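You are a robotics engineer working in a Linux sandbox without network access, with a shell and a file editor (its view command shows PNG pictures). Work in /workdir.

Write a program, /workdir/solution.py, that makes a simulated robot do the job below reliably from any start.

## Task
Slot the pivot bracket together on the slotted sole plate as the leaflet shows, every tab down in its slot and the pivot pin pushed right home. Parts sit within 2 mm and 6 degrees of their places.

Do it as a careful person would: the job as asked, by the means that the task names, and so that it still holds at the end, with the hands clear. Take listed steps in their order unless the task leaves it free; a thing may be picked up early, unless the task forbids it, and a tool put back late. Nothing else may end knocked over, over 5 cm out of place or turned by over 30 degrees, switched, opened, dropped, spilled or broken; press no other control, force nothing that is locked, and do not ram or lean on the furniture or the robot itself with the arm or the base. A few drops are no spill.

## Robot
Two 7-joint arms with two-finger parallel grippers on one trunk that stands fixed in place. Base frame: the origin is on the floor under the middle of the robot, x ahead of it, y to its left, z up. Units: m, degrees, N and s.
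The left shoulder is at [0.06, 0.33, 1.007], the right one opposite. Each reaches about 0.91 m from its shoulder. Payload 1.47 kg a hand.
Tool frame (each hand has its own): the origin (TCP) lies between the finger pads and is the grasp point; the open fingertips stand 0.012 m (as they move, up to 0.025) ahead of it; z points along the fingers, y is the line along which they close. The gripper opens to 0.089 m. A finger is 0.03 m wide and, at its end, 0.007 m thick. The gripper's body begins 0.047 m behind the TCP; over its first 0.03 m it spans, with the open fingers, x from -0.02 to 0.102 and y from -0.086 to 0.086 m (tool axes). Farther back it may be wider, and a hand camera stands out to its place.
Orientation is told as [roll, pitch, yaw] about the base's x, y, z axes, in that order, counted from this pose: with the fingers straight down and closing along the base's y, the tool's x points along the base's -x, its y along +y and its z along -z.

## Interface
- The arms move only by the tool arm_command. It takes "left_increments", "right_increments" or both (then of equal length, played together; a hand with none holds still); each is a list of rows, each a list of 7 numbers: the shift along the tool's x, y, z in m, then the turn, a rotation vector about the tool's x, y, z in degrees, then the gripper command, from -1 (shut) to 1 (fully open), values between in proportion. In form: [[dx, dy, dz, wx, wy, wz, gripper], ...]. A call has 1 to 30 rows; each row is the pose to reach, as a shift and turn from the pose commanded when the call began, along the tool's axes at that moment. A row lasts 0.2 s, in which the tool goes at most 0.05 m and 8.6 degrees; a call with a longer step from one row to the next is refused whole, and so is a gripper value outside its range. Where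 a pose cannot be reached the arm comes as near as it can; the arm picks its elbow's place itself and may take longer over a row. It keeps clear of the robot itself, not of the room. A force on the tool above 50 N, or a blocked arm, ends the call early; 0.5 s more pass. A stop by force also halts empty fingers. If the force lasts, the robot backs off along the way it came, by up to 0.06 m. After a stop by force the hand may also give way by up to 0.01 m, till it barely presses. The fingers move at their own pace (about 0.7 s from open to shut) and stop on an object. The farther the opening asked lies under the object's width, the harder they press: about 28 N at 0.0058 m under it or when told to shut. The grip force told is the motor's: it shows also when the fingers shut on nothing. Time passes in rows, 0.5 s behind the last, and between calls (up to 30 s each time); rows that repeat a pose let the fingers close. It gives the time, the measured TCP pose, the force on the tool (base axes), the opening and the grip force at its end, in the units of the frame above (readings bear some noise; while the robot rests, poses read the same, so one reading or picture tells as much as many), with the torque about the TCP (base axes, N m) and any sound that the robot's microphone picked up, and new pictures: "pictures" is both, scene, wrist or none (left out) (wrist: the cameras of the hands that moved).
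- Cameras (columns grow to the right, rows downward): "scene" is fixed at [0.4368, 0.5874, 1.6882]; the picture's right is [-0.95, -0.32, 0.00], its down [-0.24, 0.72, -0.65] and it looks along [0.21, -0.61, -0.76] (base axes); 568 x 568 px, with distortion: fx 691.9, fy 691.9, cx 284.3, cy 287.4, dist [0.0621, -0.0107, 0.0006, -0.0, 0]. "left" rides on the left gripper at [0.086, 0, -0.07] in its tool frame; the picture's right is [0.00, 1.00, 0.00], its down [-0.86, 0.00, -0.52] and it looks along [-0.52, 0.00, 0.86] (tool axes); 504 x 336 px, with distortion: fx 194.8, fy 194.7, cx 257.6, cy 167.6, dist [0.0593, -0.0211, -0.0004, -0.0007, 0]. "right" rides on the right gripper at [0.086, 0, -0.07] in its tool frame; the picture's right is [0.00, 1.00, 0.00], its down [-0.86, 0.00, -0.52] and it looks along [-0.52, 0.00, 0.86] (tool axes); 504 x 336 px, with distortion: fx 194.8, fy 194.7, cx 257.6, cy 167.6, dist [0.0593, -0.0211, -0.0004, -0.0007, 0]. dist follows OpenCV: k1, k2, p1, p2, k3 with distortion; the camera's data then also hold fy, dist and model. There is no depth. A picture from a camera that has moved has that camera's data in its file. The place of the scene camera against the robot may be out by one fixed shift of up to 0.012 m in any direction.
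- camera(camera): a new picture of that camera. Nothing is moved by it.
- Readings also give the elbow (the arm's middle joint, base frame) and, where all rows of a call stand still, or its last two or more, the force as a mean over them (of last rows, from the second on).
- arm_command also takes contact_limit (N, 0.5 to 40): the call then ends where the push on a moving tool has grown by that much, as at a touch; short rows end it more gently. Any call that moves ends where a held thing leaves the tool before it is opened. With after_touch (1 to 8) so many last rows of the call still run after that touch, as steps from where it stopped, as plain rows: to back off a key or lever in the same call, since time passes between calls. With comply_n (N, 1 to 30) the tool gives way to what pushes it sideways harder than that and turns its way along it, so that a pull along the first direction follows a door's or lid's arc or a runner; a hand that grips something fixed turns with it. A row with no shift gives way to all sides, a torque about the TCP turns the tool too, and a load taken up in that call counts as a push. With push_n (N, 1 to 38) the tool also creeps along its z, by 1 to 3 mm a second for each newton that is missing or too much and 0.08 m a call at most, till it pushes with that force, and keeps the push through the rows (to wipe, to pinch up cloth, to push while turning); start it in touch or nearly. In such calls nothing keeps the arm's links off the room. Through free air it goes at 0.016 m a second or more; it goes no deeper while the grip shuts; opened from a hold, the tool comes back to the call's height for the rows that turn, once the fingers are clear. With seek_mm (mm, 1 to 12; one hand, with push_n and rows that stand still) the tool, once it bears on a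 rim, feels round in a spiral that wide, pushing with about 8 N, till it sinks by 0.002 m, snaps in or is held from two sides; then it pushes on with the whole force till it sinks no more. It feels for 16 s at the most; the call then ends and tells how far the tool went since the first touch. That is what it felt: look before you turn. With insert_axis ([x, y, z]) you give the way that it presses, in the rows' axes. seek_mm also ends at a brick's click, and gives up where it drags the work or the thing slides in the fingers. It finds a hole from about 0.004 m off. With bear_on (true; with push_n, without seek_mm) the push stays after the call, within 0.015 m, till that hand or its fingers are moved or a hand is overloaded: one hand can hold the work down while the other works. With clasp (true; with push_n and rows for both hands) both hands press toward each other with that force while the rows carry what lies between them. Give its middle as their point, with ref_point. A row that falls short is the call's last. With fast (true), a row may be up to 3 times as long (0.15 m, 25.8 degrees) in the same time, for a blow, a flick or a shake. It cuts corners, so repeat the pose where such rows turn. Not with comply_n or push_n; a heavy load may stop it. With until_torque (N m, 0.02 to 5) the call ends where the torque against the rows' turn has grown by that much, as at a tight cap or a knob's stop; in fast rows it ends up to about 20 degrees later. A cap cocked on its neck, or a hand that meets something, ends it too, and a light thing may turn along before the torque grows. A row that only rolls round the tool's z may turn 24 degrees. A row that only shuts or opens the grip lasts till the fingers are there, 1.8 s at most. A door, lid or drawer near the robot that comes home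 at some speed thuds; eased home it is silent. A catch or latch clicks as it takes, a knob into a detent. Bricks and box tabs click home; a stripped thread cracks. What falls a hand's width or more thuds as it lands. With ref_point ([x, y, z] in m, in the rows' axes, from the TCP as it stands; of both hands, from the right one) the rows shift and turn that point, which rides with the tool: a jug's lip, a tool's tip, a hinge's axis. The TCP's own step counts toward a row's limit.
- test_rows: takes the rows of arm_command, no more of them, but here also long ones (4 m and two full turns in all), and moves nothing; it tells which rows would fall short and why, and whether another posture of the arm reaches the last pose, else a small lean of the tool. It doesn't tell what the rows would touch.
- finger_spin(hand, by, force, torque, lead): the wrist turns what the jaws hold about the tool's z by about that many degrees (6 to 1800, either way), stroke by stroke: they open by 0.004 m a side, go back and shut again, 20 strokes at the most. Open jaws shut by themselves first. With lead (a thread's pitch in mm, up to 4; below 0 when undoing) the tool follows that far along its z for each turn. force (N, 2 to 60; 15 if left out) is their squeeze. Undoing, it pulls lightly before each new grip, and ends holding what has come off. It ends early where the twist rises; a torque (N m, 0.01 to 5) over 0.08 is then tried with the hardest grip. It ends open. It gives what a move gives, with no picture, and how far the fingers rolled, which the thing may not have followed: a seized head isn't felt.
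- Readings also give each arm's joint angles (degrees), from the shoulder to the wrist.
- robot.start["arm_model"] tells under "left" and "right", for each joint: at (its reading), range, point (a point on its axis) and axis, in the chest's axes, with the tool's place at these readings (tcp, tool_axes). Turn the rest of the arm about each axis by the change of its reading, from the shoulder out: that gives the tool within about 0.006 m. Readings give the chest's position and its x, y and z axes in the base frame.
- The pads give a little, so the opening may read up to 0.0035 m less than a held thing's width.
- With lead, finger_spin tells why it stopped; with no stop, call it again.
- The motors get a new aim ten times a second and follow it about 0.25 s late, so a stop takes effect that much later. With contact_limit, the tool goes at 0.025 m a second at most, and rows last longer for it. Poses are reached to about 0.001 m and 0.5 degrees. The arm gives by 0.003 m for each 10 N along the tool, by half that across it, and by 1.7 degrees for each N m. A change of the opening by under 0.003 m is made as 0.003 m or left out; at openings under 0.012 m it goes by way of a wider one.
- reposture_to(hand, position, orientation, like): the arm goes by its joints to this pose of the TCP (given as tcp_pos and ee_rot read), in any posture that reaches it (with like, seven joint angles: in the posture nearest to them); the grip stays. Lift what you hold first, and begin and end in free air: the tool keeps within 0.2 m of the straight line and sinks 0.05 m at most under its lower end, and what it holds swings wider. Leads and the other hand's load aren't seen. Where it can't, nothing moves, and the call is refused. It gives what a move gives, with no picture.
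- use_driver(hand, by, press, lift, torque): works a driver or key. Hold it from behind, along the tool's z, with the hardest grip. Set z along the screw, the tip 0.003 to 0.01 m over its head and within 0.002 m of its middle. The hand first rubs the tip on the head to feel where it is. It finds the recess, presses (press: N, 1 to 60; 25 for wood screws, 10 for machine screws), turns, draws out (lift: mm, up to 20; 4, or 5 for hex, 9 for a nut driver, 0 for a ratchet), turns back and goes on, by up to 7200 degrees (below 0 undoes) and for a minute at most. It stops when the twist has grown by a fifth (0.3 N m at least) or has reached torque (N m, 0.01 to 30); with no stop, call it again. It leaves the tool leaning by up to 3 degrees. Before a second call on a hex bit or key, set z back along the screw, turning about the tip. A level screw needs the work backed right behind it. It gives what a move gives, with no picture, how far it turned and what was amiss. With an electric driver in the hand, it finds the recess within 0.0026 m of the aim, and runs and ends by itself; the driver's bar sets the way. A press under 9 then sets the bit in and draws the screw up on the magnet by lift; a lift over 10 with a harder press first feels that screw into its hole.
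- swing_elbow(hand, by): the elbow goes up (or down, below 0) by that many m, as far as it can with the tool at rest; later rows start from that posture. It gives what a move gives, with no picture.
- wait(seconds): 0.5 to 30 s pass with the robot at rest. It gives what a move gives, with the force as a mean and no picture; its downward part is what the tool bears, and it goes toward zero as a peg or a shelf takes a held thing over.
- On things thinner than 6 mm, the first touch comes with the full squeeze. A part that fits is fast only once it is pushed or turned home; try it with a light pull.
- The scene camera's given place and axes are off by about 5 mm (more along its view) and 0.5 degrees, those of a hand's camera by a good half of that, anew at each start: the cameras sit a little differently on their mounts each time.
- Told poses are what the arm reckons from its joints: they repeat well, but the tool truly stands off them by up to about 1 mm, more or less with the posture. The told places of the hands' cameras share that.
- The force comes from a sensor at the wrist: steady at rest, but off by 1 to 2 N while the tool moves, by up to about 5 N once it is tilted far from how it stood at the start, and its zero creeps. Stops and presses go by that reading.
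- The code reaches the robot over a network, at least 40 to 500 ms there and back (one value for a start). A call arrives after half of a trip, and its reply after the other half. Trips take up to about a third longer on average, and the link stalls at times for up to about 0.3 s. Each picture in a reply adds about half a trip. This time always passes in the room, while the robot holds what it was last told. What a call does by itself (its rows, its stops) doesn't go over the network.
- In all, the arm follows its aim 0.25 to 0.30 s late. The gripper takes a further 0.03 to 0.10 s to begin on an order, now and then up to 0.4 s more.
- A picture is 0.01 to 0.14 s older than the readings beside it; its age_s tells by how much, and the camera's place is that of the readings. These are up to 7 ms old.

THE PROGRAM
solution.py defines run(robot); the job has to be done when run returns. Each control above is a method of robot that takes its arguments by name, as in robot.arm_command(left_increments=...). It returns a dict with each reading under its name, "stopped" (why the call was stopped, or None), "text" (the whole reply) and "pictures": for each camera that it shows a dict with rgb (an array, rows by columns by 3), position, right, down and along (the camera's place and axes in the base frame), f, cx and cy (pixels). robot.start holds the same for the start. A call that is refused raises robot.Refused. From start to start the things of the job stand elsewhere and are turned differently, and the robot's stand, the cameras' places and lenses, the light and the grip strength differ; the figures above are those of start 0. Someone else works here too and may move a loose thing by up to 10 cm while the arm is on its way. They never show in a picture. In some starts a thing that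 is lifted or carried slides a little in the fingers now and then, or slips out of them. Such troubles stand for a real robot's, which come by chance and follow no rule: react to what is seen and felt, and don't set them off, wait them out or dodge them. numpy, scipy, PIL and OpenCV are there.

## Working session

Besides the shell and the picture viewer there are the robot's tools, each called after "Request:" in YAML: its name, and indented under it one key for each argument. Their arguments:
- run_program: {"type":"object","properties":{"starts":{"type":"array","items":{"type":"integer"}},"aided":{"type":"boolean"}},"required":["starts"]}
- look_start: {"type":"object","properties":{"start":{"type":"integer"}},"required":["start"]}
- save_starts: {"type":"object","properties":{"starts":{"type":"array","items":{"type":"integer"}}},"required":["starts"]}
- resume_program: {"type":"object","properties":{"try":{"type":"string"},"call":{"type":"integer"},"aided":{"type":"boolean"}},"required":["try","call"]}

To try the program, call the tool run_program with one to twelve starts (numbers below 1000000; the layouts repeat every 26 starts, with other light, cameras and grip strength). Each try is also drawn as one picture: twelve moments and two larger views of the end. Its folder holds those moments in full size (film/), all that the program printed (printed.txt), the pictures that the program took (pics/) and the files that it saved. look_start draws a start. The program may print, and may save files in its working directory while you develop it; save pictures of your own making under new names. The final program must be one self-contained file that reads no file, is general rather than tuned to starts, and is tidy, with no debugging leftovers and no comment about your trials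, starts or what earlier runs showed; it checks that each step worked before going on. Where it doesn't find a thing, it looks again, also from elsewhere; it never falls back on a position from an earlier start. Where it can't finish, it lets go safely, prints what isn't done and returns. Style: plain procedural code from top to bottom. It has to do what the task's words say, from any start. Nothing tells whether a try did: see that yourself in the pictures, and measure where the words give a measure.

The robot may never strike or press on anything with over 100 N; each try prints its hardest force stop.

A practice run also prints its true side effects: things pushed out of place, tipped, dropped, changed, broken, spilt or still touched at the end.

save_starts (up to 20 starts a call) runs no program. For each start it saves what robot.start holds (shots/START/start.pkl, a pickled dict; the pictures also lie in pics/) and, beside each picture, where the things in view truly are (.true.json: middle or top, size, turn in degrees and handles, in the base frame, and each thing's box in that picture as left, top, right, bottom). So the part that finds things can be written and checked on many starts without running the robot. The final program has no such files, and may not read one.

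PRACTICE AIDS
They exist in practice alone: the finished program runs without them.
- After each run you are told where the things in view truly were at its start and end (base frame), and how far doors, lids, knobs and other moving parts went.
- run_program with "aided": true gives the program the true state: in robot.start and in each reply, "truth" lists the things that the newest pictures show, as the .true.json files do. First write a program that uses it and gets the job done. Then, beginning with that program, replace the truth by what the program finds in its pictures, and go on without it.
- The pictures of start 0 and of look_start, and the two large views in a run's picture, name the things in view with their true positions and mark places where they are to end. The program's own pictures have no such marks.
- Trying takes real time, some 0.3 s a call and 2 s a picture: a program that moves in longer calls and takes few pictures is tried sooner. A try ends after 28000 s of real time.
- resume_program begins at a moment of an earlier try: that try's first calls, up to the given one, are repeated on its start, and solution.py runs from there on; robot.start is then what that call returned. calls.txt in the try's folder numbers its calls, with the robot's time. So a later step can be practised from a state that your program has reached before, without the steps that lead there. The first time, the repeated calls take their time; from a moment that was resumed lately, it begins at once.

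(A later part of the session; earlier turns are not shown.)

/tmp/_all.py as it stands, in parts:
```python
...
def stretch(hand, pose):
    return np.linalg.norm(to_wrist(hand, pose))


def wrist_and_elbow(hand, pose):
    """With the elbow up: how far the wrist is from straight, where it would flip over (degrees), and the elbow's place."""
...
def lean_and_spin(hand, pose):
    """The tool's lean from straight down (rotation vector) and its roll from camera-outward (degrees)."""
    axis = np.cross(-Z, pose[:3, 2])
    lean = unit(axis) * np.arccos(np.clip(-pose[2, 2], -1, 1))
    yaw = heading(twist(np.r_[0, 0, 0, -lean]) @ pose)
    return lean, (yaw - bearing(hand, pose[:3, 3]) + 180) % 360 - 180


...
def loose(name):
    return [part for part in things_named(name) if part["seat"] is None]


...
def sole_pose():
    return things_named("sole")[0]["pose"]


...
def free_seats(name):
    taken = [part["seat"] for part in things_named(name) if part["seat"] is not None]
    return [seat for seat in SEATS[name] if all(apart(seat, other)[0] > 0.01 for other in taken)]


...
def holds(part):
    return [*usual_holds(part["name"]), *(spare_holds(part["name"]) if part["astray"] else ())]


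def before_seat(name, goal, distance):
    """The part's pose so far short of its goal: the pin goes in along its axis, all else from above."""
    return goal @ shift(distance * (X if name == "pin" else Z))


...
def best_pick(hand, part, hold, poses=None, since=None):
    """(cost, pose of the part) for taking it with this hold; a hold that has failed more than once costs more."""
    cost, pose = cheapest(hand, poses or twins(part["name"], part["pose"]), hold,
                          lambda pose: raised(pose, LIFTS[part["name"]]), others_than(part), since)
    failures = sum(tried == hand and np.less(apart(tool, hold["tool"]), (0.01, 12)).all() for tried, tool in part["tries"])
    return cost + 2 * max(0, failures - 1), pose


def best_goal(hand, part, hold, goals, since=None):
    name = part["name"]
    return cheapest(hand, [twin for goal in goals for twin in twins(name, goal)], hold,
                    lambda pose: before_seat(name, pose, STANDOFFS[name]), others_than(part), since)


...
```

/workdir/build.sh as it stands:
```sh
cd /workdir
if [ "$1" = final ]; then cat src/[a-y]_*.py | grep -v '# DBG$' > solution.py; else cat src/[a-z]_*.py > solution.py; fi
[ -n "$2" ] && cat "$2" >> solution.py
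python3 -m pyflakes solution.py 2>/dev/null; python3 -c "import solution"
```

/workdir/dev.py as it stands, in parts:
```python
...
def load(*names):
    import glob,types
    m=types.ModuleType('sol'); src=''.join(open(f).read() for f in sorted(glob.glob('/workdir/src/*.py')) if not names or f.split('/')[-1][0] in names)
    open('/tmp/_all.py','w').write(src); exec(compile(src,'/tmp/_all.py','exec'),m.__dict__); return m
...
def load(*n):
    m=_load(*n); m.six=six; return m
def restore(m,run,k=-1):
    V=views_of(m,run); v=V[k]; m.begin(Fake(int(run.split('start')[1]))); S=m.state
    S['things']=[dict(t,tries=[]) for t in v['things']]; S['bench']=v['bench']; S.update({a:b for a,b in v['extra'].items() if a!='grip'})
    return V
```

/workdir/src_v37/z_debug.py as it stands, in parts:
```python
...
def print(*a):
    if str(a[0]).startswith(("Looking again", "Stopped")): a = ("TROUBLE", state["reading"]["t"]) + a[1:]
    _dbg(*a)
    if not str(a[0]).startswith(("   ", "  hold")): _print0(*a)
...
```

```bash
cd /workdir; grep "   ==\|  hold\|   in \|carry h\|seen\|swung" runs/040_start116/log.txt | cut -c1-150; cat > q.py <<'E'
from dev import *
import time
m=load(*'abcdefghy')
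L=open('runs/040_start116/log.txt').read().split('\n'); i=[k for k,l in enumerate(L) if 'part seen pin' in l][0]; k=[int(x.split('#')[1].split()[0]) for x in L[:i] if 'look #' in x][-7]
V=restore(m,'040_start116',k); S=m.state
p=m.loose('pin')[0]; print(p['pose'],p['astray'],p['known'],S['side_fence'])
goals=[m.sole_pose()@s for s in m.free_seats('pin')]
for hand in m.HANDS:
    print(hand,[(round(m.best_pick(hand,p,h)[0],1),[round(m.best_goal(hand,p,h,[g])[0],1) for g in goals]) for h in m.holds(p)])
for h in m.holds(p):
  for g in goals:
    T=[g@h['tool'],m.before_seat('pin',g,.074)@h['tool']]
    print([(round(m.wrist_and_elbow('right',t)[1][1],3),round(m.wrist_and_elbow('right',t)[0]),round(m.lean_and_spin('right',t)[1]),round(m.stretch('right',t),3)) for t in T], np.round(m.wrist_and_elbow('right',p['pose']@h['tool'])[1][1],3))
E
python3 q.py | sed 's/np.float64//g'
```

```text
   == cheek right [ 0.742 -0.104  0.741] lean 15 w 0.052000000000000005 cost 3.0 to [ 0.635 -0.009  0.791]
   carry heights [6, 77] goal 73 via [ 0.717 -0.006]
  hold cheek 2 0.84 175 [-0.05  0.42 -0.28  0.08  0.27 -0.03]
   carry heights [-21, -2] goal -11 via [0.633 0.035]
  hold cheek 2 0.92 129 [-1.82  0.02 -3.42  0.05  0.12  0.  ]
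   in cheek left 0 [-0.04  0.33  0.59 -0.05 -0.22  0.06]
  part seen pin [ 0.58 -0.3 ] 6 5022 [0.69, 0.69, 0.69, 0.69, 0.69, 0.69, 0.69, 0.69] (797, array([ 0.584, -0.3  ,  0.763]), 131)
   == pin right [ 0.584 -0.313  0.763] lean 30 w 0.024 cost 3.9 to [ 0.539 -0.215  0.751]
   carry heights [6, -12] goal -12 via [ 0.563 -0.279]
  part seen pin [ 0.55 -0.21] 6 7580 [0.58, 0.58, 0.58, 0.58, 0.58, 0.58, 0.58, 0.58] (808, array([ 0.551, -0.207,  0.749]), 7)
   == pin right [ 0.54  -0.214  0.75 ] lean 4 w 0.024 cost 1.9 to [ 0.623 -0.05   0.821]
   carry heights [0, 42] goal 43 via [ 0.552 -0.19 ]
  hold pin 2 0.63 176 [ 0.17 -0.12 -0.37 -0.   -1.85  0.05]
   in pin right 0 [-1.26 -0.82  1.34  0.    0.16 -0.12]
[[-0.02  1.    0.    0.58]
 [-1.   -0.02  0.   -0.31]
 [ 0.    0.    1.    0.76]
 [ 0.    0.    0.    1.  ]] False True -0.3823504481183217
left [(inf, [(0.6), (2.8)]), (inf, [(0.6), inf]), (inf, [(0.5), inf]), (inf, [(0.5), inf])]
right [(inf, [inf, (0.4)]), (inf, [inf, (0.4)]), (inf, [inf, (0.3)]), (inf, [inf, (0.3)])]
[((-0.2), 64, -138, (0.602)), ((-0.158), 84, -142, (0.659))] -0.33
[((-0.238), 55, 47, (0.545)), ((-0.269), 49, 53, (0.498))] -0.33
[((-0.188), 73, -138, (0.621)), ((-0.142), 87, -142, (0.678))] -0.338
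[((-0.248), 50, 48, (0.528)), ((-0.277), 46, 53, (0.483))] -0.338
[((-0.175), 83, -138, (0.639)), ((-0.125), 86, -142, (0.697))] -0.347
[((-0.256), 46, 48, (0.513)), ((-0.285), 43, 53, (0.469))] -0.347
[((-0.158), 83, -138, (0.658)), ((-0.107), 83, -142, (0.717))] -0.355
[((-0.264), 42, 48, (0.498)), ((-0.291), 39, 53, (0.456))] -0.355
```

```bash
cd /workdir; sed -i '/state\["side_fence"\] = min/d' mkres.py; sh build.sh
```

```text
(no output)
```

Request:
run_program:
  starts: [142,143,144,145,148,151,149,136,133,132]
  aided: true

```text
start 142: the program ran to its end; ended at 930 s after 509 calls; force stops 0; side effects: none; picture: runs/041_start142/film.png
truly, at the start (base frame, m): slotted sole plate middle [0.706, -0.028, 0.743], turned -107.0 degrees; long rib middle [0.71, 0.195, 0.771], turned -90.0 degrees; sloped cross rib middle [0.61, 0.195, 0.769], turned -90.0 degrees; round-topped cheek plate middle [0.765, -0.247, 0.799], turned -90.0 degrees; long rib middle [0.76, 0.195, 0.771], turned -90.0 degrees; sloped cross rib middle [0.66, 0.195, 0.769], turned -90.0 degrees; round-topped cheek plate middle [0.765, -0.333, 0.799], turned -90.0 degrees; narrow deck plate middle [0.67, -0.29, 0.765], turned -90.0 degrees; threaded weld boss middle [0.851, 0.026, 0.75], turned -90.0 degrees; threaded weld boss middle [0.567, 0.225, 0.75], turned 13.0 degrees; threaded weld boss middle [0.546, 0.044, 0.75], turned 4.0 degrees; threaded weld boss middle [0.616, -0.183, 0.75], turned 82.0 degrees; pivot pin middle [0.584, -0.29, 0.764], turned 0.0 degrees; orange star knob middle [0.57, 0.585, 0.754], turned 0.0 degrees; blue stop pin middle [0.587, 0.516, 0.768], turned -90.0 degrees; red spacer block middle [0.575, 0.684, 0.75],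 turned -90.0 degrees
truly, at the end (base frame, m): slotted sole plate middle [0.631, -0.028, 0.743], turned -108.0 degrees; long rib middle [0.609, -0.021, 0.766], turned -107.0 degrees; sloped cross rib middle [0.612, -0.085, 0.763], turned -17.0 degrees; round-topped cheek plate middle [0.637, -0.008, 0.795], turned 162.0 degrees; long rib middle [0.652, -0.034, 0.766], turned -107.0 degrees; sloped cross rib middle [0.648, 0.03, 0.763], turned -17.0 degrees; round-topped cheek plate middle [0.625, -0.046, 0.795], turned -18.0 degrees; narrow deck plate middle [0.63, -0.027, 0.789], turned -107.0 degrees; threaded weld boss middle [0.708, 0.045, 0.751], turned -48.0 degrees; threaded weld boss middle [0.609, 0.076, 0.751], turned -48.0 degrees; threaded weld boss middle [0.553, -0.1, 0.751], turned -28.0 degrees; threaded weld boss middle [0.652, -0.132, 0.751], turned 81.0 degrees; pivot pin middle [0.631, -0.027, 0.821], turned -17.0 degrees; blue stop pin middle [0.587, 0.404, 0.768], turned -90.0 degrees; blue stop pin middle [0.587, 0.46, 0.768], turned -90.0 degrees; blue stop pin middle [0.643, 0.404, 0.768], turned -90.0 degrees
The bracket is together.

start 143: the program ran to its end; ended at 957 s after 472 calls; force stops 0; side effects: none; picture: runs/041_start143/film.png
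truly, at the start (base frame, m): slotted sole plate middle [0.7, -0.047, 0.743], turned -86.0 degrees; long rib middle [0.71, 0.195, 0.771], turned -90.0 degrees; sloped cross rib middle [0.61, 0.195, 0.769], turned -90.0 degrees; round-topped cheek plate middle [0.765, -0.247, 0.799], turned -90.0 degrees; long rib middle [0.76, 0.195, 0.771], turned -90.0 degrees; sloped cross rib middle [0.66, 0.195, 0.769], turned -90.0 degrees; round-topped cheek plate middle [0.765, -0.333, 0.799], turned -90.0 degrees; narrow deck plate middle [0.67, -0.29, 0.765], turned -90.0 degrees; threaded weld boss middle [0.588, -0.024, 0.75], turned 139.0 degrees; threaded weld boss middle [0.804, 0.117, 0.75], turned 143.0 degrees; threaded weld boss middle [0.572, -0.163, 0.75], turned -124.0 degrees; threaded weld boss middle [0.562, 0.082, 0.75], turned 78.0 degrees; pivot pin middle [0.584, -0.29, 0.764], turned 0.0 degrees; blue stop pin middle [0.587, 0.516, 0.768], turned -90.0 degrees; orange star knob middle [0.57, 0.585, 0.754], turned 0.0 degrees; blue stop pin middle [0.587, 0.46, 0.768], turned -90.0 degrees
truly, at the end (base frame, m): slotted sole plate middle [0.643, -0.022, 0.743], turned -107.0 degrees; long rib middle [0.621, -0.015, 0.766], turned -107.0 degrees; sloped cross rib middle [0.61, 0.195, 0.769], turned -90.0 degrees; round-topped cheek plate middle [0.765, -0.247, 0.799], turned -90.0 degrees; long rib middle [0.76, 0.195, 0.771], turned -90.0 degrees; sloped cross rib middle [0.66, 0.195, 0.769], turned -90.0 degrees; round-topped cheek plate middle [0.765, -0.333, 0.799], turned -90.0 degrees; narrow deck plate middle [0.672, -0.29, 0.765], turned -92.0 degrees; threaded weld boss middle [0.666, -0.125, 0.751], turned -75.0 degrees; threaded weld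 boss middle [0.719, 0.051, 0.751], turned -161.0 degrees; threaded weld boss middle [0.859, 0.104, 0.75], turned -132.0 degrees; threaded weld boss middle [0.566, -0.095, 0.751], turned 88.0 degrees; pivot pin middle [0.584, -0.29, 0.764], turned 0.0 degrees; short frame tube middle [0.76, 0.401, 0.752], turned 0.0 degrees
  boss seen [(0.46, 505), (0.51, 495), (0.53, 532), (0.44, 709)] [0.863 0.099 0.752] 95 0.48 548
  boss seen [(0.53, 439), (0.53, 383), (0.76, 469), (0.46, 626)] [ 0.633 -0.221  0.752] 92 0.78 510
  boss seen [(0.54, 491), (0.73, 493), (0.55, 528), (0.5, 706)] [ 0.728 -0.042  0.749] 38 0.76 497
  boss seen [(0.49, 476), (0.5, 483), (0.68, 553), (0.48, 696)] [ 0.593 -0.209  0.752] 91 0.7 556
  boss seen [(0.79, 511), (0.56, 499), (0.57, 634), (0.61, 715)] [0.859 0.104 0.746] 2 0.81 504
Not seated: boss, long rib, cross rib, cross rib, deck, cheek, cheek, pin

start 144: the program ran to its end; ended at 963 s after 548 calls; force stops 0; side effects: none; picture: runs/041_start144/film.png
truly, at the start (base frame, m): slotted sole plate middle [0.741, -0.087, 0.743], turned -150.0 degrees; long rib middle [0.71, 0.145, 0.771], turned -90.0 degrees; sloped cross rib middle [0.61, 0.145, 0.769], turned -90.0 degrees; round-topped cheek plate middle [0.765, -0.297, 0.799], turned -90.0 degrees; long rib middle [0.76, 0.145, 0.771], turned -90.0 degrees; sloped cross rib middle [0.66, 0.145, 0.769], turned -90.0 degrees; round-topped cheek plate middle [0.765, -0.383, 0.799], turned -90.0 degrees; narrow deck plate middle [0.67, -0.34, 0.765], turned -90.0 degrees; threaded weld boss middle [0.547, 0.135, 0.75], turned 37.0 degrees; threaded weld boss middle [0.548, -0.043, 0.75], turned 159.0 degrees; threaded weld boss middle [0.586, -0.235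, 0.75], turned -95.0 degrees; threaded weld boss middle [0.578, -0.192, 0.75], turned 85.0 degrees; pivot pin middle [0.584, -0.34, 0.764], turned 0.0 degrees; blue stop pin middle [0.587, 0.466, 0.768], turned -90.0 degrees; orange star knob middle [0.57, 0.535, 0.754], turned 0.0 degrees; blue stop pin middle [0.587, 0.41, 0.768], turned -90.0 degrees
truly, at the end (base frame, m): slotted sole plate middle [0.664, -0.059, 0.743], turned -169.0 degrees; long rib middle [0.66, -0.036, 0.766], turned 11.0 degrees; sloped cross rib middle [0.723, -0.047, 0.764], turned -79.0 degrees; round-topped cheek plate middle [0.645, -0.062, 0.795], turned -79.0 degrees; long rib middle [0.669, -0.081, 0.766], turned 11.0 degrees; sloped cross rib middle [0.605, -0.07, 0.763], turned -79.0 degrees; round-topped cheek plate middle [0.685, -0.055, 0.795], turned 101.0 degrees; narrow deck plate middle [0.665, -0.058, 0.789], turned 11.0 degrees; threaded weld boss middle [0.744, 0.01, 0.751], turned -12.0 degrees; threaded weld boss middle [0.564, -0.026, 0.751], turned 160.0 degrees; threaded weld boss middle [0.764, -0.092, 0.751], turned -49.0 degrees; threaded weld boss middle [0.584, -0.128, 0.751], turned 79.0 degrees; pivot pin middle [0.665, -0.059, 0.821], turned -78.0 degrees; short frame tube middle [0.76, 0.351, 0.752], turned 0.0 degrees
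TROUBLE 290.9 the fingers missed the boss
  boss seen [(0.83, 488), (0.49, 505), (0.56, 535), (0.54, 701)] [ 0.668 -0.2    0.745] 1 0.83 490
The bracket is together.

start 145: the program ran to its end; ended at 489 s after 235 calls; force stops 0; side effects: none; picture: runs/041_start145/film.png
truly, at the start (base frame, m): slotted sole plate middle [0.686, -0.065, 0.743], turned -106.0 degrees; long rib middle [0.71, 0.195, 0.771], turned -90.0 degrees; sloped cross rib middle [0.61, 0.195, 0.769], turned -90.0 degrees; round-topped cheek plate middle [0.765, -0.247, 0.799], turned -90.0 degrees; long rib middle [0.76, 0.195, 0.771], turned -90.0 degrees; sloped cross rib middle [0.66, 0.195, 0.769], turned -90.0 degrees; round-topped cheek plate middle [0.765, -0.333, 0.799], turned -90.0 degrees; narrow deck plate middle [0.67, -0.29, 0.765], turned -90.0 degrees; threaded weld boss middle [0.826, -0.152, 0.75], turned 133.0 degrees; threaded weld boss middle [0.547, 0.027, 0.75], turned 161.0 degrees; threaded weld boss middle [0.528, -0.216, 0.75], turned -32.0 degrees; threaded weld boss middle [0.644, -0.412, 0.75], turned -44.0 degrees; pivot pin middle [0.584, -0.29, 0.764], turned 0.0 degrees; blue stop pin middle [0.587, 0.404, 0.768], turned -90.0 degrees; blue stop pin middle [0.643, 0.404, 0.768], turned -90.0 degrees
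truly, at the end (base frame, m): slotted sole plate middle [0.63, -0.038, 0.743], turned -107.0 degrees; long rib middle [0.71, 0.195, 0.771], turned -90.0 degrees; sloped cross rib middle [0.61, 0.195, 0.769], turned -90.0 degrees; round-topped cheek plate middle [0.765, -0.247, 0.799], turned -90.0 degrees; long rib middle [0.76, 0.195, 0.771], turned -90.0 degrees; sloped cross rib middle [0.66, 0.195, 0.769], turned -90.0 degrees; round-topped cheek plate middle [0.765, -0.333, 0.799], turned -90.0 degrees; narrow deck plate middle [0.67, -0.29, 0.765], turned -90.0 degrees; threaded weld boss middle [0.653, -0.141, 0.751], turned 85.0 degrees; threaded weld boss middle [0.606, 0.065, 0.751], turned 132.0 degrees; threaded weld boss middle [0.553, -0.112, 0.751], turned -52.0 degrees; threaded weld boss middle [0.713, -0.473, 0.75], turned -51.0 degrees; pivot pin middle [0.584, -0.29, 0.764], turned 0.0 degrees; short frame tube middle [0.76, 0.401, 0.752], turned 0.0 degrees; short frame tube middle [0.76, 0.463, 0.752], turned 0.0 degrees
TROUBLE 198.0 the boss is not where it was
  boss seen [(0.83, 480), (0.61, 496), (0.67, 591), (0.63, 698)] [ 0.528 -0.216  0.745] 1 0.83 480
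TROUBLE 321.4 the fingers missed the boss
  boss seen [(0.79, 503), (0.66, 515), (0.66, 595), (0.7, 708)] [ 0.713 -0.473  0.744] 2 0.8 505
  boss seen [(0.82, 503), (0.62, 479), (0.67, 559), (0.7, 709)] [ 0.713 -0.474  0.745] 2 0.83 503
Not seated: boss, long rib, long rib, cross rib, cross rib, deck, cheek, cheek, pin

start 148: the program ran to its end; ended at 1350 s after 766 calls; force stops 0; side effects: none; picture: runs/041_start148/film.png
truly, at the start (base frame, m): slotted sole plate middle [0.7, -0.016, 0.743], turned -91.0 degrees; long rib middle [0.71, 0.195, 0.771], turned -90.0 degrees; sloped cross rib middle [0.61, 0.195, 0.769], turned -90.0 degrees; round-topped cheek plate middle [0.765, -0.247, 0.799], turned -90.0 degrees; long rib middle [0.76, 0.195, 0.771], turned -90.0 degrees; sloped cross rib middle [0.66, 0.195, 0.769], turned -90.0 degrees; round-topped cheek plate middle [0.765, -0.333, 0.799], turned -90.0 degrees; narrow deck plate middle [0.67, -0.29, 0.765], turned -90.0 degrees; threaded weld boss middle [0.558, 0.162, 0.75], turned -43.0 degrees; threaded weld boss middle [0.583, -0.07, 0.75], turned 179.0 degrees; threaded weld boss middle [0.815, -0.166, 0.75], turned 11.0 degrees; threaded weld boss middle [0.817, -0.33, 0.75], turned 44.0 degrees; pivot pin middle [0.584, -0.29, 0.764], turned 0.0 degrees; blue stop pin middle [0.587, 0.404, 0.768], turned -90.0 degrees
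truly, at the end (base frame, m): slotted sole plate middle [0.644, -0.016, 0.743], turned -90.0 degrees; long rib middle [0.621, -0.015, 0.766], turned -90.0 degrees; sloped cross rib middle [0.643, -0.075, 0.763], turned 0.0 degrees; round-topped cheek plate middle [0.765, -0.247, 0.799], turned -90.0 degrees; long rib middle [0.666, -0.016, 0.766], turned -90.0 degrees; sloped cross rib middle [0.644, 0.044, 0.763], turned 0.0 degrees; round-topped cheek plate middle [0.677, -0.119, 0.761], turned -78.0 degrees; narrow deck plate middle [0.644, -0.016, 0.789], turned -90.0 degrees; threaded weld boss middle [0.592, 0.076, 0.751], turned -71.0 degrees; threaded weld boss middle [0.591, -0.108, 0.751], turned 45.0 degrees; threaded weld boss middle [0.695, 0.077, 0.751], turned 24.0 degrees; threaded weld boss middle [0.695, -0.108, 0.751], turned 77.0 degrees; pivot pin middle [0.584, -0.29, 0.764], turned 0.0 degrees
TROUBLE 103.1 a part slipped out of the fingers
  boss seen [(0.78, 480), (0.54, 507), (0.57, 571), (0.65, 698)] [ 0.574 -0.128  0.743] 1 0.79 478
TROUBLE 274.5 the boss is not where it was
  boss seen [(0.46, 489), (0.54, 498), (0.76, 562), (0.46, 704)] [ 0.536 -0.219  0.751] 90 0.76 564
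TROUBLE 781.4 a part slipped out of the fingers
  part seen cheek [ 0.64 -0.11] 6 3565 [0.66, 0.66, 0.65, 0.65, 0.65, 0.65, 0.65, 0.65] (1100, array([ 0.679, -0.118,  0.761]), 76)
  boss seen [(0.42, 323), (0.43, 383), (0.47, 442), (0.41, 491), (0.42, 406), (0.45, 434), (0.6, 498), (0.38, 543)] [ 0.61  -0.106  0.756] 85 0.64 502
  boss seen [(0.53, 476), (0.53, 503), (0.74, 588), (0.48, 697)] [ 0.557 -0.158  0.751] 91 0.73 572
  boss seen [(0.52, 478), (0.52, 505), (0.74, 583), (0.47, 696)] [ 0.556 -0.16   0.751] 91 0.75 585
  boss seen [(0.51, 477), (0.52, 508), (0.73, 584), (0.49, 696)] [ 0.559 -0.156  0.751] 90 0.72 574
TROUBLE 1126.3 the fingers missed the boss
  boss seen [(0.47, 481), (0.51, 518), (0.7, 542), (0.46, 696)] [ 0.561 -0.155  0.751] 92 0.73 582
  part seen cheek [ 0.68 -0.12] 6 3765 [0.77, 0.77, 0.77, 0.76, 0.76, 0.76, 0.76, 0.76] (1132, array([ 0.679, -0.117,  0.761]), 76)
  part seen cheek [ 0.76 -0.25] 6 4233 [0.64, 0.64, 0.64, 0.64, 0.64, 0.64, 0.64, 0.64] (895, array([ 0.765, -0.246,  0.801]), 0)
Not seated: cheek, cheek, pin

start 151: the program ran to its end; ended at 676 s after 491 calls; force stops 0; side effects: none; picture: runs/041_start151/film.png
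truly, at the start (base frame, m): slotted sole plate middle [0.654, -0.064, 0.743], turned 10.0 degrees; long rib middle [0.71, 0.195, 0.771], turned -90.0 degrees; sloped cross rib middle [0.61, 0.195, 0.769], turned -90.0 degrees; round-topped cheek plate middle [0.765, -0.247, 0.799], turned -90.0 degrees; long rib middle [0.76, 0.195, 0.771], turned -90.0 degrees; sloped cross rib middle [0.66, 0.195, 0.769], turned -90.0 degrees; round-topped cheek plate middle [0.765, -0.333, 0.799], turned -90.0 degrees; narrow deck plate middle [0.67, -0.29, 0.765], turned -90.0 degrees; threaded weld boss middle [0.839, -0.216, 0.75], turned 10.0 degrees; threaded weld boss middle [0.697, 0.083, 0.75], turned -176.0 degrees; threaded weld boss middle [0.832, -0.074, 0.75], turned 35.0 degrees; threaded weld boss middle [0.604, 0.077, 0.75], turned -3.0 degrees; pivot pin middle [0.584, -0.29, 0.764], turned 0.0 degrees; blue stop pin middle [0.587, 0.404, 0.768], turned -90.0 degrees; blue stop pin middle [0.643, 0.404, 0.768], turned -90.0 degrees
truly, at the end (base frame, m): slotted sole plate middle [0.636, -0.037, 0.743], turned 9.0 degrees; long rib middle [0.64, -0.059, 0.766], turned 9.0 degrees; sloped cross rib middle [0.577, -0.046, 0.763], turned -81.0 degrees; round-topped cheek plate middle [0.657, -0.033, 0.795], turned -81.0 degrees; long rib middle [0.633, -0.014, 0.766], turned 9.0 degrees; sloped cross rib middle [0.696, -0.027, 0.764], turned -81.0 degrees; round-topped cheek plate middle [0.618, -0.04, 0.795], turned 99.0 degrees; narrow deck plate middle [0.637, -0.036, 0.789], turned -171.0 degrees; threaded weld boss middle [0.736, -0.073, 0.751], turned 33.0 degrees; threaded weld boss middle [0.537, 0.0, 0.751], turned 119.0 degrees; threaded weld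 boss middle [0.719, 0.03, 0.751], turned 10.0 degrees; threaded weld boss middle [0.554, -0.103, 0.751], turned 21.0 degrees; pivot pin middle [0.637, -0.036, 0.821], turned -80.0 degrees; blue stop pin middle [0.587, 0.404, 0.768], turned -90.0 degrees; blue stop pin middle [0.587, 0.46, 0.768], turned -90.0 degrees; blue stop pin middle [0.643, 0.404, 0.768], turned -90.0 degrees
The bracket is together.

start 149: the program ran to its end; ended at 1446 s after 778 calls; force stops 0; side effects: none; picture: runs/041_start149/film.png
truly, at the start (base frame, m): slotted sole plate middle [0.697, -0.044, 0.743], turned 99.0 degrees; long rib middle [0.71, 0.195, 0.771], turned -90.0 degrees; sloped cross rib middle [0.61, 0.195, 0.769], turned -90.0 degrees; round-topped cheek plate middle [0.765, -0.247, 0.799], turned -90.0 degrees; long rib middle [0.76, 0.195, 0.771], turned -90.0 degrees; sloped cross rib middle [0.66, 0.195, 0.769], turned -90.0 degrees; round-topped cheek plate middle [0.765, -0.333, 0.799], turned -90.0 degrees; narrow deck plate middle [0.67, -0.29, 0.765], turned -90.0 degrees; threaded weld boss middle [0.827, 0.24, 0.75], turned -128.0 degrees; threaded weld boss middle [0.729, -0.279, 0.75], turned -145.0 degrees; threaded weld boss middle [0.546, 0.19, 0.75], turned -122.0 degrees; threaded weld boss middle [0.565, -0.032, 0.75], turned -126.0 degrees; pivot pin middle [0.584, -0.29, 0.764], turned 0.0 degrees
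truly, at the end (base frame, m): slotted sole plate middle [0.641, -0.046, 0.743], turned 80.0 degrees; long rib middle [0.619, -0.042, 0.766], turned -100.0 degrees; sloped cross rib middle [0.63, -0.105, 0.764], turned -10.0 degrees; round-topped cheek plate middle [0.765, -0.247, 0.799], turned -90.0 degrees; long rib middle [0.663, -0.05, 0.766], turned -100.0 degrees; sloped cross rib middle [0.652, 0.013, 0.764], turned -10.0 degrees; round-topped cheek plate middle [0.767, -0.333, 0.799], turned -90.0 degrees; narrow deck plate middle [0.64, -0.047, 0.789], turned -100.0 degrees; threaded weld boss middle [0.708, 0.036, 0.751], turned -170.0 degrees; threaded weld boss middle [0.676, -0.146, 0.751], turned -115.0 degrees; threaded weld boss middle [0.606, 0.054, 0.751], turned -177.0 degrees; threaded weld boss middle [0.573, -0.128, 0.751], turned -101.0 degrees; pivot pin middle [0.584, -0.29, 0.764], turned 0.0 degrees; short frame tube middle [0.76, 0.401, 0.752], turned 0.0 degrees
TROUBLE 98.2 the fingers missed the boss
  boss seen [(0.7, 471), (0.45, 506), (0.53, 537), (0.53, 695)] [0.561 0.052 0.744] 2 0.71 477
TROUBLE 306.5 a part slipped out of the fingers
  boss seen [(0.48, 466), (0.51, 474), (0.52, 440), (0.46, 668)] [ 0.71  -0.306  0.75 ] 90 0.54 428
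TROUBLE 429.5 the fingers missed the boss
  boss seen [(0.3, 412), (0.33, 449), (0.36, 412), (0.33, 623)] [0.566 0.036 0.751] 88 0.38 441
  boss seen [(0.49, 482), (0.49, 468), (0.53, 530), (0.47, 669)] [ 0.713 -0.307  0.751] 91 0.54 554
  boss seen [(0.47, 485), (0.49, 470), (0.61, 482), (0.46, 666)] [ 0.717 -0.303  0.751] 90 0.62 466
  boss seen [(0.46, 474), (0.48, 520), (0.52, 558), (0.44, 692)] [ 0.597 -0.206  0.753] 90 0.52 558
TROUBLE 768.1 the fingers missed the boss
  boss seen [(0.44, 478), (0.47, 496), (0.59, 563), (0.44, 696)] [ 0.594 -0.211  0.752] 89 0.6 562
TROUBLE 924.5 a part slipped out of the fingers
  part seen long rib [ 0.63 -0.01] 6 5101 [0.57, 0.57, 0.57, 0.57, 0.57, 0.57, 0.57, 0.57] (1691, array([0.65 , 0.035, 0.77 ]), 0)
TROUBLE 1282.4 the cheek is not where it was
  part seen cheek [ 0.77 -0.33] 6 4298 [0.6, 0.6, 0.6, 0.6, 0.6, 0.6, 0.6, 0.6] (933, array([ 0.766, -0.334,  0.802]), 3)
  part seen cheek [ 0.77 -0.33] 6 4444 [0.59, 0.59, 0.59, 0.59, 0.59, 0.59, 0.59, 0.59] (988, array([ 0.767, -0.334,  0.802]), 2)
  part seen cheek [ 0.77 -0.25] 6 6222 [0.59, 0.59, 0.59, 0.59, 0.59, 0.59, 0.59, 0.59] (977, array([ 0.765, -0.248,  0.802]), 0)
Not seated: cheek, cheek, pin

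start 136: the program ran to its end; ended at 775 s after 567 calls; force stops 0; side effects: none; picture: runs/041_start136/film.png
truly, at the start (base frame, m): slotted sole plate middle [0.676, -0.064, 0.743], turned -92.0 degrees; long rib middle [0.71, 0.195, 0.771], turned -90.0 degrees; sloped cross rib middle [0.61, 0.195, 0.769], turned -90.0 degrees; round-topped cheek plate middle [0.765, -0.247, 0.799], turned -90.0 degrees; long rib middle [0.76, 0.195, 0.771], turned -90.0 degrees; sloped cross rib middle [0.66, 0.195, 0.769], turned -90.0 degrees; round-topped cheek plate middle [0.765, -0.333, 0.799], turned -90.0 degrees; narrow deck plate middle [0.67, -0.29, 0.765], turned -90.0 degrees; threaded weld boss middle [0.543, 0.166, 0.75], turned -3.0 degrees; threaded weld boss middle [0.566, -0.144, 0.75], turned -179.0 degrees; threaded weld boss middle [0.545, -0.038, 0.75], turned 2.0 degrees; threaded weld boss middle [0.563, 0.036, 0.75], turned 74.0 degrees; pivot pin middle [0.584, -0.29, 0.764], turned 0.0 degrees
truly, at the end (base frame, m): slotted sole plate middle [0.639, -0.037, 0.743], turned -92.0 degrees; long rib middle [0.617, -0.036, 0.766], turned -92.0 degrees; sloped cross rib middle [0.637, -0.097, 0.764], turned -2.0 degrees; round-topped cheek plate middle [0.64, -0.016, 0.795], turned 178.0 degrees; long rib middle [0.662, -0.038, 0.766], turned -92.0 degrees; sloped cross rib middle [0.642, 0.023, 0.763], turned -2.0 degrees; round-topped cheek plate middle [0.639, -0.056, 0.795], turned -2.0 degrees; narrow deck plate middle [0.639, -0.036, 0.789], turned -92.0 degrees; threaded weld boss middle [0.591, 0.057, 0.751], turned -21.0 degrees; threaded weld boss middle [0.688, -0.131, 0.751], turned 178.0 degrees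; threaded weld boss middle [0.584, -0.127, 0.751], turned 45.0 degrees; threaded weld boss middle [0.695, 0.053, 0.751], turned 87.0 degrees; pivot pin middle [0.64, -0.037, 0.821], turned -2.0 degrees; blue stop pin middle [0.587, 0.404, 0.768], turned -90.0 degrees; blue stop pin middle [0.587, 0.46, 0.768], turned -90.0 degrees; blue stop pin middle [0.643, 0.404, 0.768], turned -90.0 degrees
The bracket is together.

start 133: the program ran to its end; ended at 1099 s after 597 calls; force stops 0; side effects: none; picture: runs/041_start133/film.png
truly, at the start (base frame, m): slotted sole plate middle [0.717, -0.051, 0.743], turned -91.0 degrees; long rib middle [0.71, 0.195, 0.771], turned -90.0 degrees; sloped cross rib middle [0.61, 0.195, 0.769], turned -90.0 degrees; round-topped cheek plate middle [0.765, -0.247, 0.799], turned -90.0 degrees; long rib middle [0.76, 0.195, 0.771], turned -90.0 degrees; sloped cross rib middle [0.66, 0.195, 0.769], turned -90.0 degrees; round-topped cheek plate middle [0.765, -0.333, 0.799], turned -90.0 degrees; narrow deck plate middle [0.67, -0.29, 0.765], turned -90.0 degrees; threaded weld boss middle [0.571, -0.2, 0.75], turned 84.0 degrees; threaded weld boss middle [0.821, 0.052, 0.75], turned -135.0 degrees; threaded weld boss middle [0.569, 0.056, 0.75], turned 58.0 degrees; threaded weld boss middle [0.576, -0.032, 0.75], turned 118.0 degrees; pivot pin middle [0.584, -0.29, 0.764], turned 0.0 degrees; blue stop pin middle [0.587, 0.404, 0.768], turned -90.0 degrees
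truly, at the end (base frame, m): slotted sole plate middle [0.641, -0.023, 0.743], turned -91.0 degrees; long rib middle [0.618, -0.022, 0.766], turned -91.0 degrees; sloped cross rib middle [0.639, -0.083, 0.763], turned -1.0 degrees; round-topped cheek plate middle [0.641, -0.002, 0.795], turned 179.0 degrees; long rib middle [0.663, -0.023, 0.766], turned -91.0 degrees; sloped cross rib middle [0.642, 0.037, 0.763], turned -1.0 degrees; round-topped cheek plate middle [0.64, -0.042, 0.795], turned -1.0 degrees; narrow deck plate middle [0.64, -0.022, 0.789], turned -91.0 degrees; threaded weld boss middle [0.691, -0.115, 0.751], turned 87.0 degrees; threaded weld boss middle [0.694, 0.069, 0.751], turned -96.0 degrees; threaded weld boss middle [0.59, 0.071, 0.751], turned 28.0 degrees; pivot pin middle [0.64, -0.022, 0.821], turned -1.0 degrees; blue stop pin middle [0.587, 0.404, 0.768], turned -90.0 degrees; blue stop pin middle [0.587, 0.46, 0.768], turned -90.0 degrees; blue stop pin middle [0.643, 0.404, 0.768], turned -90.0 degrees; blue stop pin middle [0.643, 0.46, 0.768], turned -90.0 degrees
TROUBLE 668.0 a part slipped out of the fingers
  part seen deck [ 0.66 -0.18] 6 6902 [0.82, 0.82, 0.82, 0.82, 0.82, 0.82, 0.82, 0.82] (2318, array([ 0.662, -0.202,  0.76 ]), 171)
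The bracket is together.

start 132: the program ran to its end; ended at 815 s after 534 calls; force stops 0; side effects: none; picture: runs/041_start132/film.png
truly, at the start (base frame, m): slotted sole plate middle [0.702, 0.016, 0.743], turned -173.0 degrees; long rib middle [0.71, 0.245, 0.771], turned -90.0 degrees; sloped cross rib middle [0.61, 0.245, 0.769], turned -90.0 degrees; round-topped cheek plate middle [0.765, -0.197, 0.799], turned -90.0 degrees; long rib middle [0.76, 0.245, 0.771], turned -90.0 degrees; sloped cross rib middle [0.66, 0.245, 0.769], turned -90.0 degrees; round-topped cheek plate middle [0.765, -0.283, 0.799], turned -90.0 degrees; narrow deck plate middle [0.67, -0.24, 0.765], turned -90.0 degrees; threaded weld boss middle [0.6, -0.157, 0.75], turned -133.0 degrees; threaded weld boss middle [0.546, 0.335, 0.75], turned 154.0 degrees; threaded weld boss middle [0.803, -0.2, 0.75], turned 176.0 degrees; threaded weld boss middle [0.679, -0.108, 0.75], turned -91.0 degrees; pivot pin middle [0.584, -0.24, 0.764], turned 0.0 degrees; blue stop pin middle [0.587, 0.566, 0.768], turned -90.0 degrees; blue stop pin middle [0.587, 0.51, 0.768], turned -90.0 degrees; orange star knob middle [0.57, 0.635, 0.754], turned 0.0 degrees
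truly, at the end (base frame, m): slotted sole plate middle [0.645, 0.044, 0.743], turned -173.0 degrees; sloped cross rib middle [0.585, 0.038, 0.764], turned -83.0 degrees; round-topped cheek plate middle [0.665, 0.047, 0.795], turned -83.0 degrees; long rib middle [0.642, 0.067, 0.766], turned 7.0 degrees; sloped cross rib middle [0.704, 0.051, 0.764], turned -83.0 degrees; round-topped cheek plate middle [0.626, 0.042, 0.795], turned -83.0 degrees; narrow deck plate middle [0.645, 0.044, 0.789], turned -173.0 degrees; threaded weld boss middle [0.559, -0.018, 0.751], turned -97.0 degrees; threaded weld boss middle [0.73, 0.107, 0.751], turned 102.0 degrees; threaded weld boss middle [0.742, 0.003, 0.751], turned -144.0 degrees; threaded weld boss middle [0.548, 0.085, 0.751], turned -68.0 degrees; pivot pin middle [0.645, 0.045, 0.821], turned -83.0 degrees; blue stop pin middle [0.587, 0.454, 0.768], turned -90.0 degrees; blue stop pin middle [0.643, 0.454, 0.768], turned -90.0 degrees; blue stop pin middle [0.643, 0.51, 0.768], turned -90.0 degrees; short frame tube middle [0.76, 0.451, 0.752], turned 0.0 degrees
The bracket is together.
```

```bash
cd /workdir && wc -l src/*.py && ls && ls runs | tail -15
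```

```text
    90 src/a_geom.py
   147 src/b_shapes.py
   321 src/c_see.py
   427 src/d_move.py
   219 src/e_find.py
   153 src/e_search.py
   257 src/f_plan.py
   266 src/g_handle.py
   114 src/h_plate.py
   147 src/y_main.py
    55 src/z_debug.py
  2196 total
build.sh
cont.py
dev.py
drop.py
e1.py
e2.py
e3.py
ed.py
mkres.py
pics
q.py
q2.py
res.py
runs
s0.py
s1.py
shots
snip.py
solution.py
src
src_v24
src_v35
src_v37
start0
t1.py
t10.py
t11.py
t12.py
t13.py
t14.py
t15.py
t2.py
t3.py
t4.py
t5.py
t6.py
t7.py
t8.py
t9.py
v
xlib.py
037_start130
037_start131
038_start125
039_start116
040_start116
041_start132
041_start133
041_start136
041_start142
041_start143
041_start144
041_start145
041_start148
041_start149
041_start151
```

```bash
cd /workdir && cat src/y_main.py
```

```text
# ---------------------------------------------------------------- the job

def still_to_do():
    """The names of the parts that are not seated yet, one for each part, in the leaflet's order."""
    return [name for name, count in NEEDED.items()
            for _ in range(count - sum(part["seat"] is not None for part in things_named(name)))]


def put_back(hand):
    """Lifts the held part clear and sets it down where it came from, or else on a free spot."""
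    move(hand, [within_reach(hand, raised(tool_pose(hand), 0.03))], step=0.01)
    measure_hold(hand, side_views(hand))
    part, in_hand = state["held"][hand]
    hold = dict(tool=inverse(in_hand), width=finger_gap(hand))
    cost, goal = best_pick(hand, part, hold, [part["pose"]])
    if cost == np.inf:
        goal = best_pick(hand, part, hold, free_places(part, held_pose(hand)))[1]
    set_down(hand, goal, 0.005)
    lose(part)


def free_hands():
    """After a mishap: notes where a part was lost, draws the fingers clear and puts back what is still held."""
    for hand in list(filter(has_lost_hold, state["held"])):
        state["held"][hand][0]["pose"] = held_pose(hand)
        del state["held"][hand]
    for hand in HANDS:
        if (hand not in state["held"] or len(state["held"]) == 2) and tool_pose(hand)[2, 3] < state["bench"] + 0.22:
            if finger_gap(hand) > 0.002:
                let_go(hand)
            else:
                follow(hand, [within_reach(hand, backed_off(tool_pose(hand), 0.045))], step=0.015)
    for hand in list(state["held"]):
        park(other_hand(hand))
        put_back(hand)
    park(*HANDS)


def way_for_bosses():
    """The next move with a boss: stand one up, fetch one that cannot be seated from where it is, or seat one."""
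    bosses = loose("boss")
    upright = [boss for boss in bosses if tilt_of(boss["pose"]) < 1]
    for boss in bosses:
        way = standing_way(boss) if tilt_of(boss["pose"]) >= 1 else None
        if way:
            return way
    goals = [goal for goal in (sole_pose() @ seat for seat in free_seats("boss")) if is_open("boss", goal)]
    ways = shared_ways(upright, goals)
    for boss in upright:
        if not boss.get("fetched") and not any(way and way["part"] is boss for way in ways):
            boss["fetched"] = True
            way = fetching_way(boss)
            if way:
                return way
    return easiest(ways)


def way_for(name):
    """The next move with a rib, the deck, a cheek or the pin.

    One that lies astray comes first; if it cannot be seated from where it lies, it is laid on the open bench.
    """
    goals = [goal for goal in (sole_pose() @ seat for seat in free_seats(name)) if is_open(name, goal)]
    for part in loose(name):
        if part["astray"]:
            way = goals and (easiest(ways_to(part, goals)) or relay_way(part, goals))
            if not way and not part.get("fetched"):
                part["fetched"] = True
                way = easiest(ways_to(part, free_places(part, part["pose"])))
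            return way
    return easiest(shared_ways(loose(name), goals)) or easiest(relay_way(part, goals) for part in loose(name) if goals)


def next_step():
    """Does the next thing toward the finished bracket; False where there is no way to go on."""
    to_do = still_to_do()
    if not state["plate_near"] and all(tilt_of(boss["pose"]) < 1 for boss in loose("boss")):
        bring_plate_near()
        return True
    way = way_for_bosses() if to_do[0] == "boss" else way_for(to_do[0])
    for part in state["things"]:
        if not way and to_do[0] == "boss" != part["name"] and part["astray"] and part["seat"] is None:
            way = way_for(part["name"])
    if way:
        carry_out(way)
        state["work_in_doubt"] |= not still_to_do()
    return bool(way)


def find_lost(names):
    return all(find_again(part) for name in names for part in things_named(name) if not part["known"])


def doubt_places():
    """Where the next parts cannot be handled they may have been seen wrongly, so each is sought once more."""
    parts = [part for part in loose(still_to_do()[0]) if not part.get("doubted")]
    for part in parts:
        part.update(known=False, doubted=True)
    return bool(parts)


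def build():
    """Seats one part after the other. After a mishap it frees the hands, looks again and goes on."""
    mishaps = handled = 0
    for _ in range(60):
        try:
            if handled < mishaps:
                free_hands()
                handled = mishaps
            if not find_lost(list(NEEDED)[1:]):
                return
            if state["work_in_doubt"]:
                check_work()
            if not find_lost(NEEDED) or not still_to_do() or not next_step() and not doubt_places():
                return
        except (RuntimeError, state["robot"].Refused) as trouble:
            print("Looking again:", trouble)
            mishaps, state["work_in_doubt"] = mishaps + 1, True
            if mishaps > 10:
                return


def withdraw(hand):
    """Lowers what the hand may still hold until it is borne, lets go and takes the arm home."""
    if hand in state["held"] and not has_lost_hold(hand):
        follow(hand, [raised(tool_pose(hand), -0.15)], contact_limit=4)
    if hand in state["held"] or tool_pose(hand)[2, 3] < state["bench"] + 0.05:
        let_go(hand)
    park(hand)


def run(robot):
    begin(robot)
    for step in (survey, build):
        try:
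            step()
        except (RuntimeError, robot.Refused) as trouble:
            print("Stopped:", trouble)
            break
    for hand in HANDS:
        try:
            withdraw(hand)
        except (RuntimeError, robot.Refused) as trouble:
            print("The %s arm did not get home: %s" % (hand, trouble))
    print("Not seated: " + ", ".join(still_to_do()) if still_to_do() else "The bracket is together.")
```

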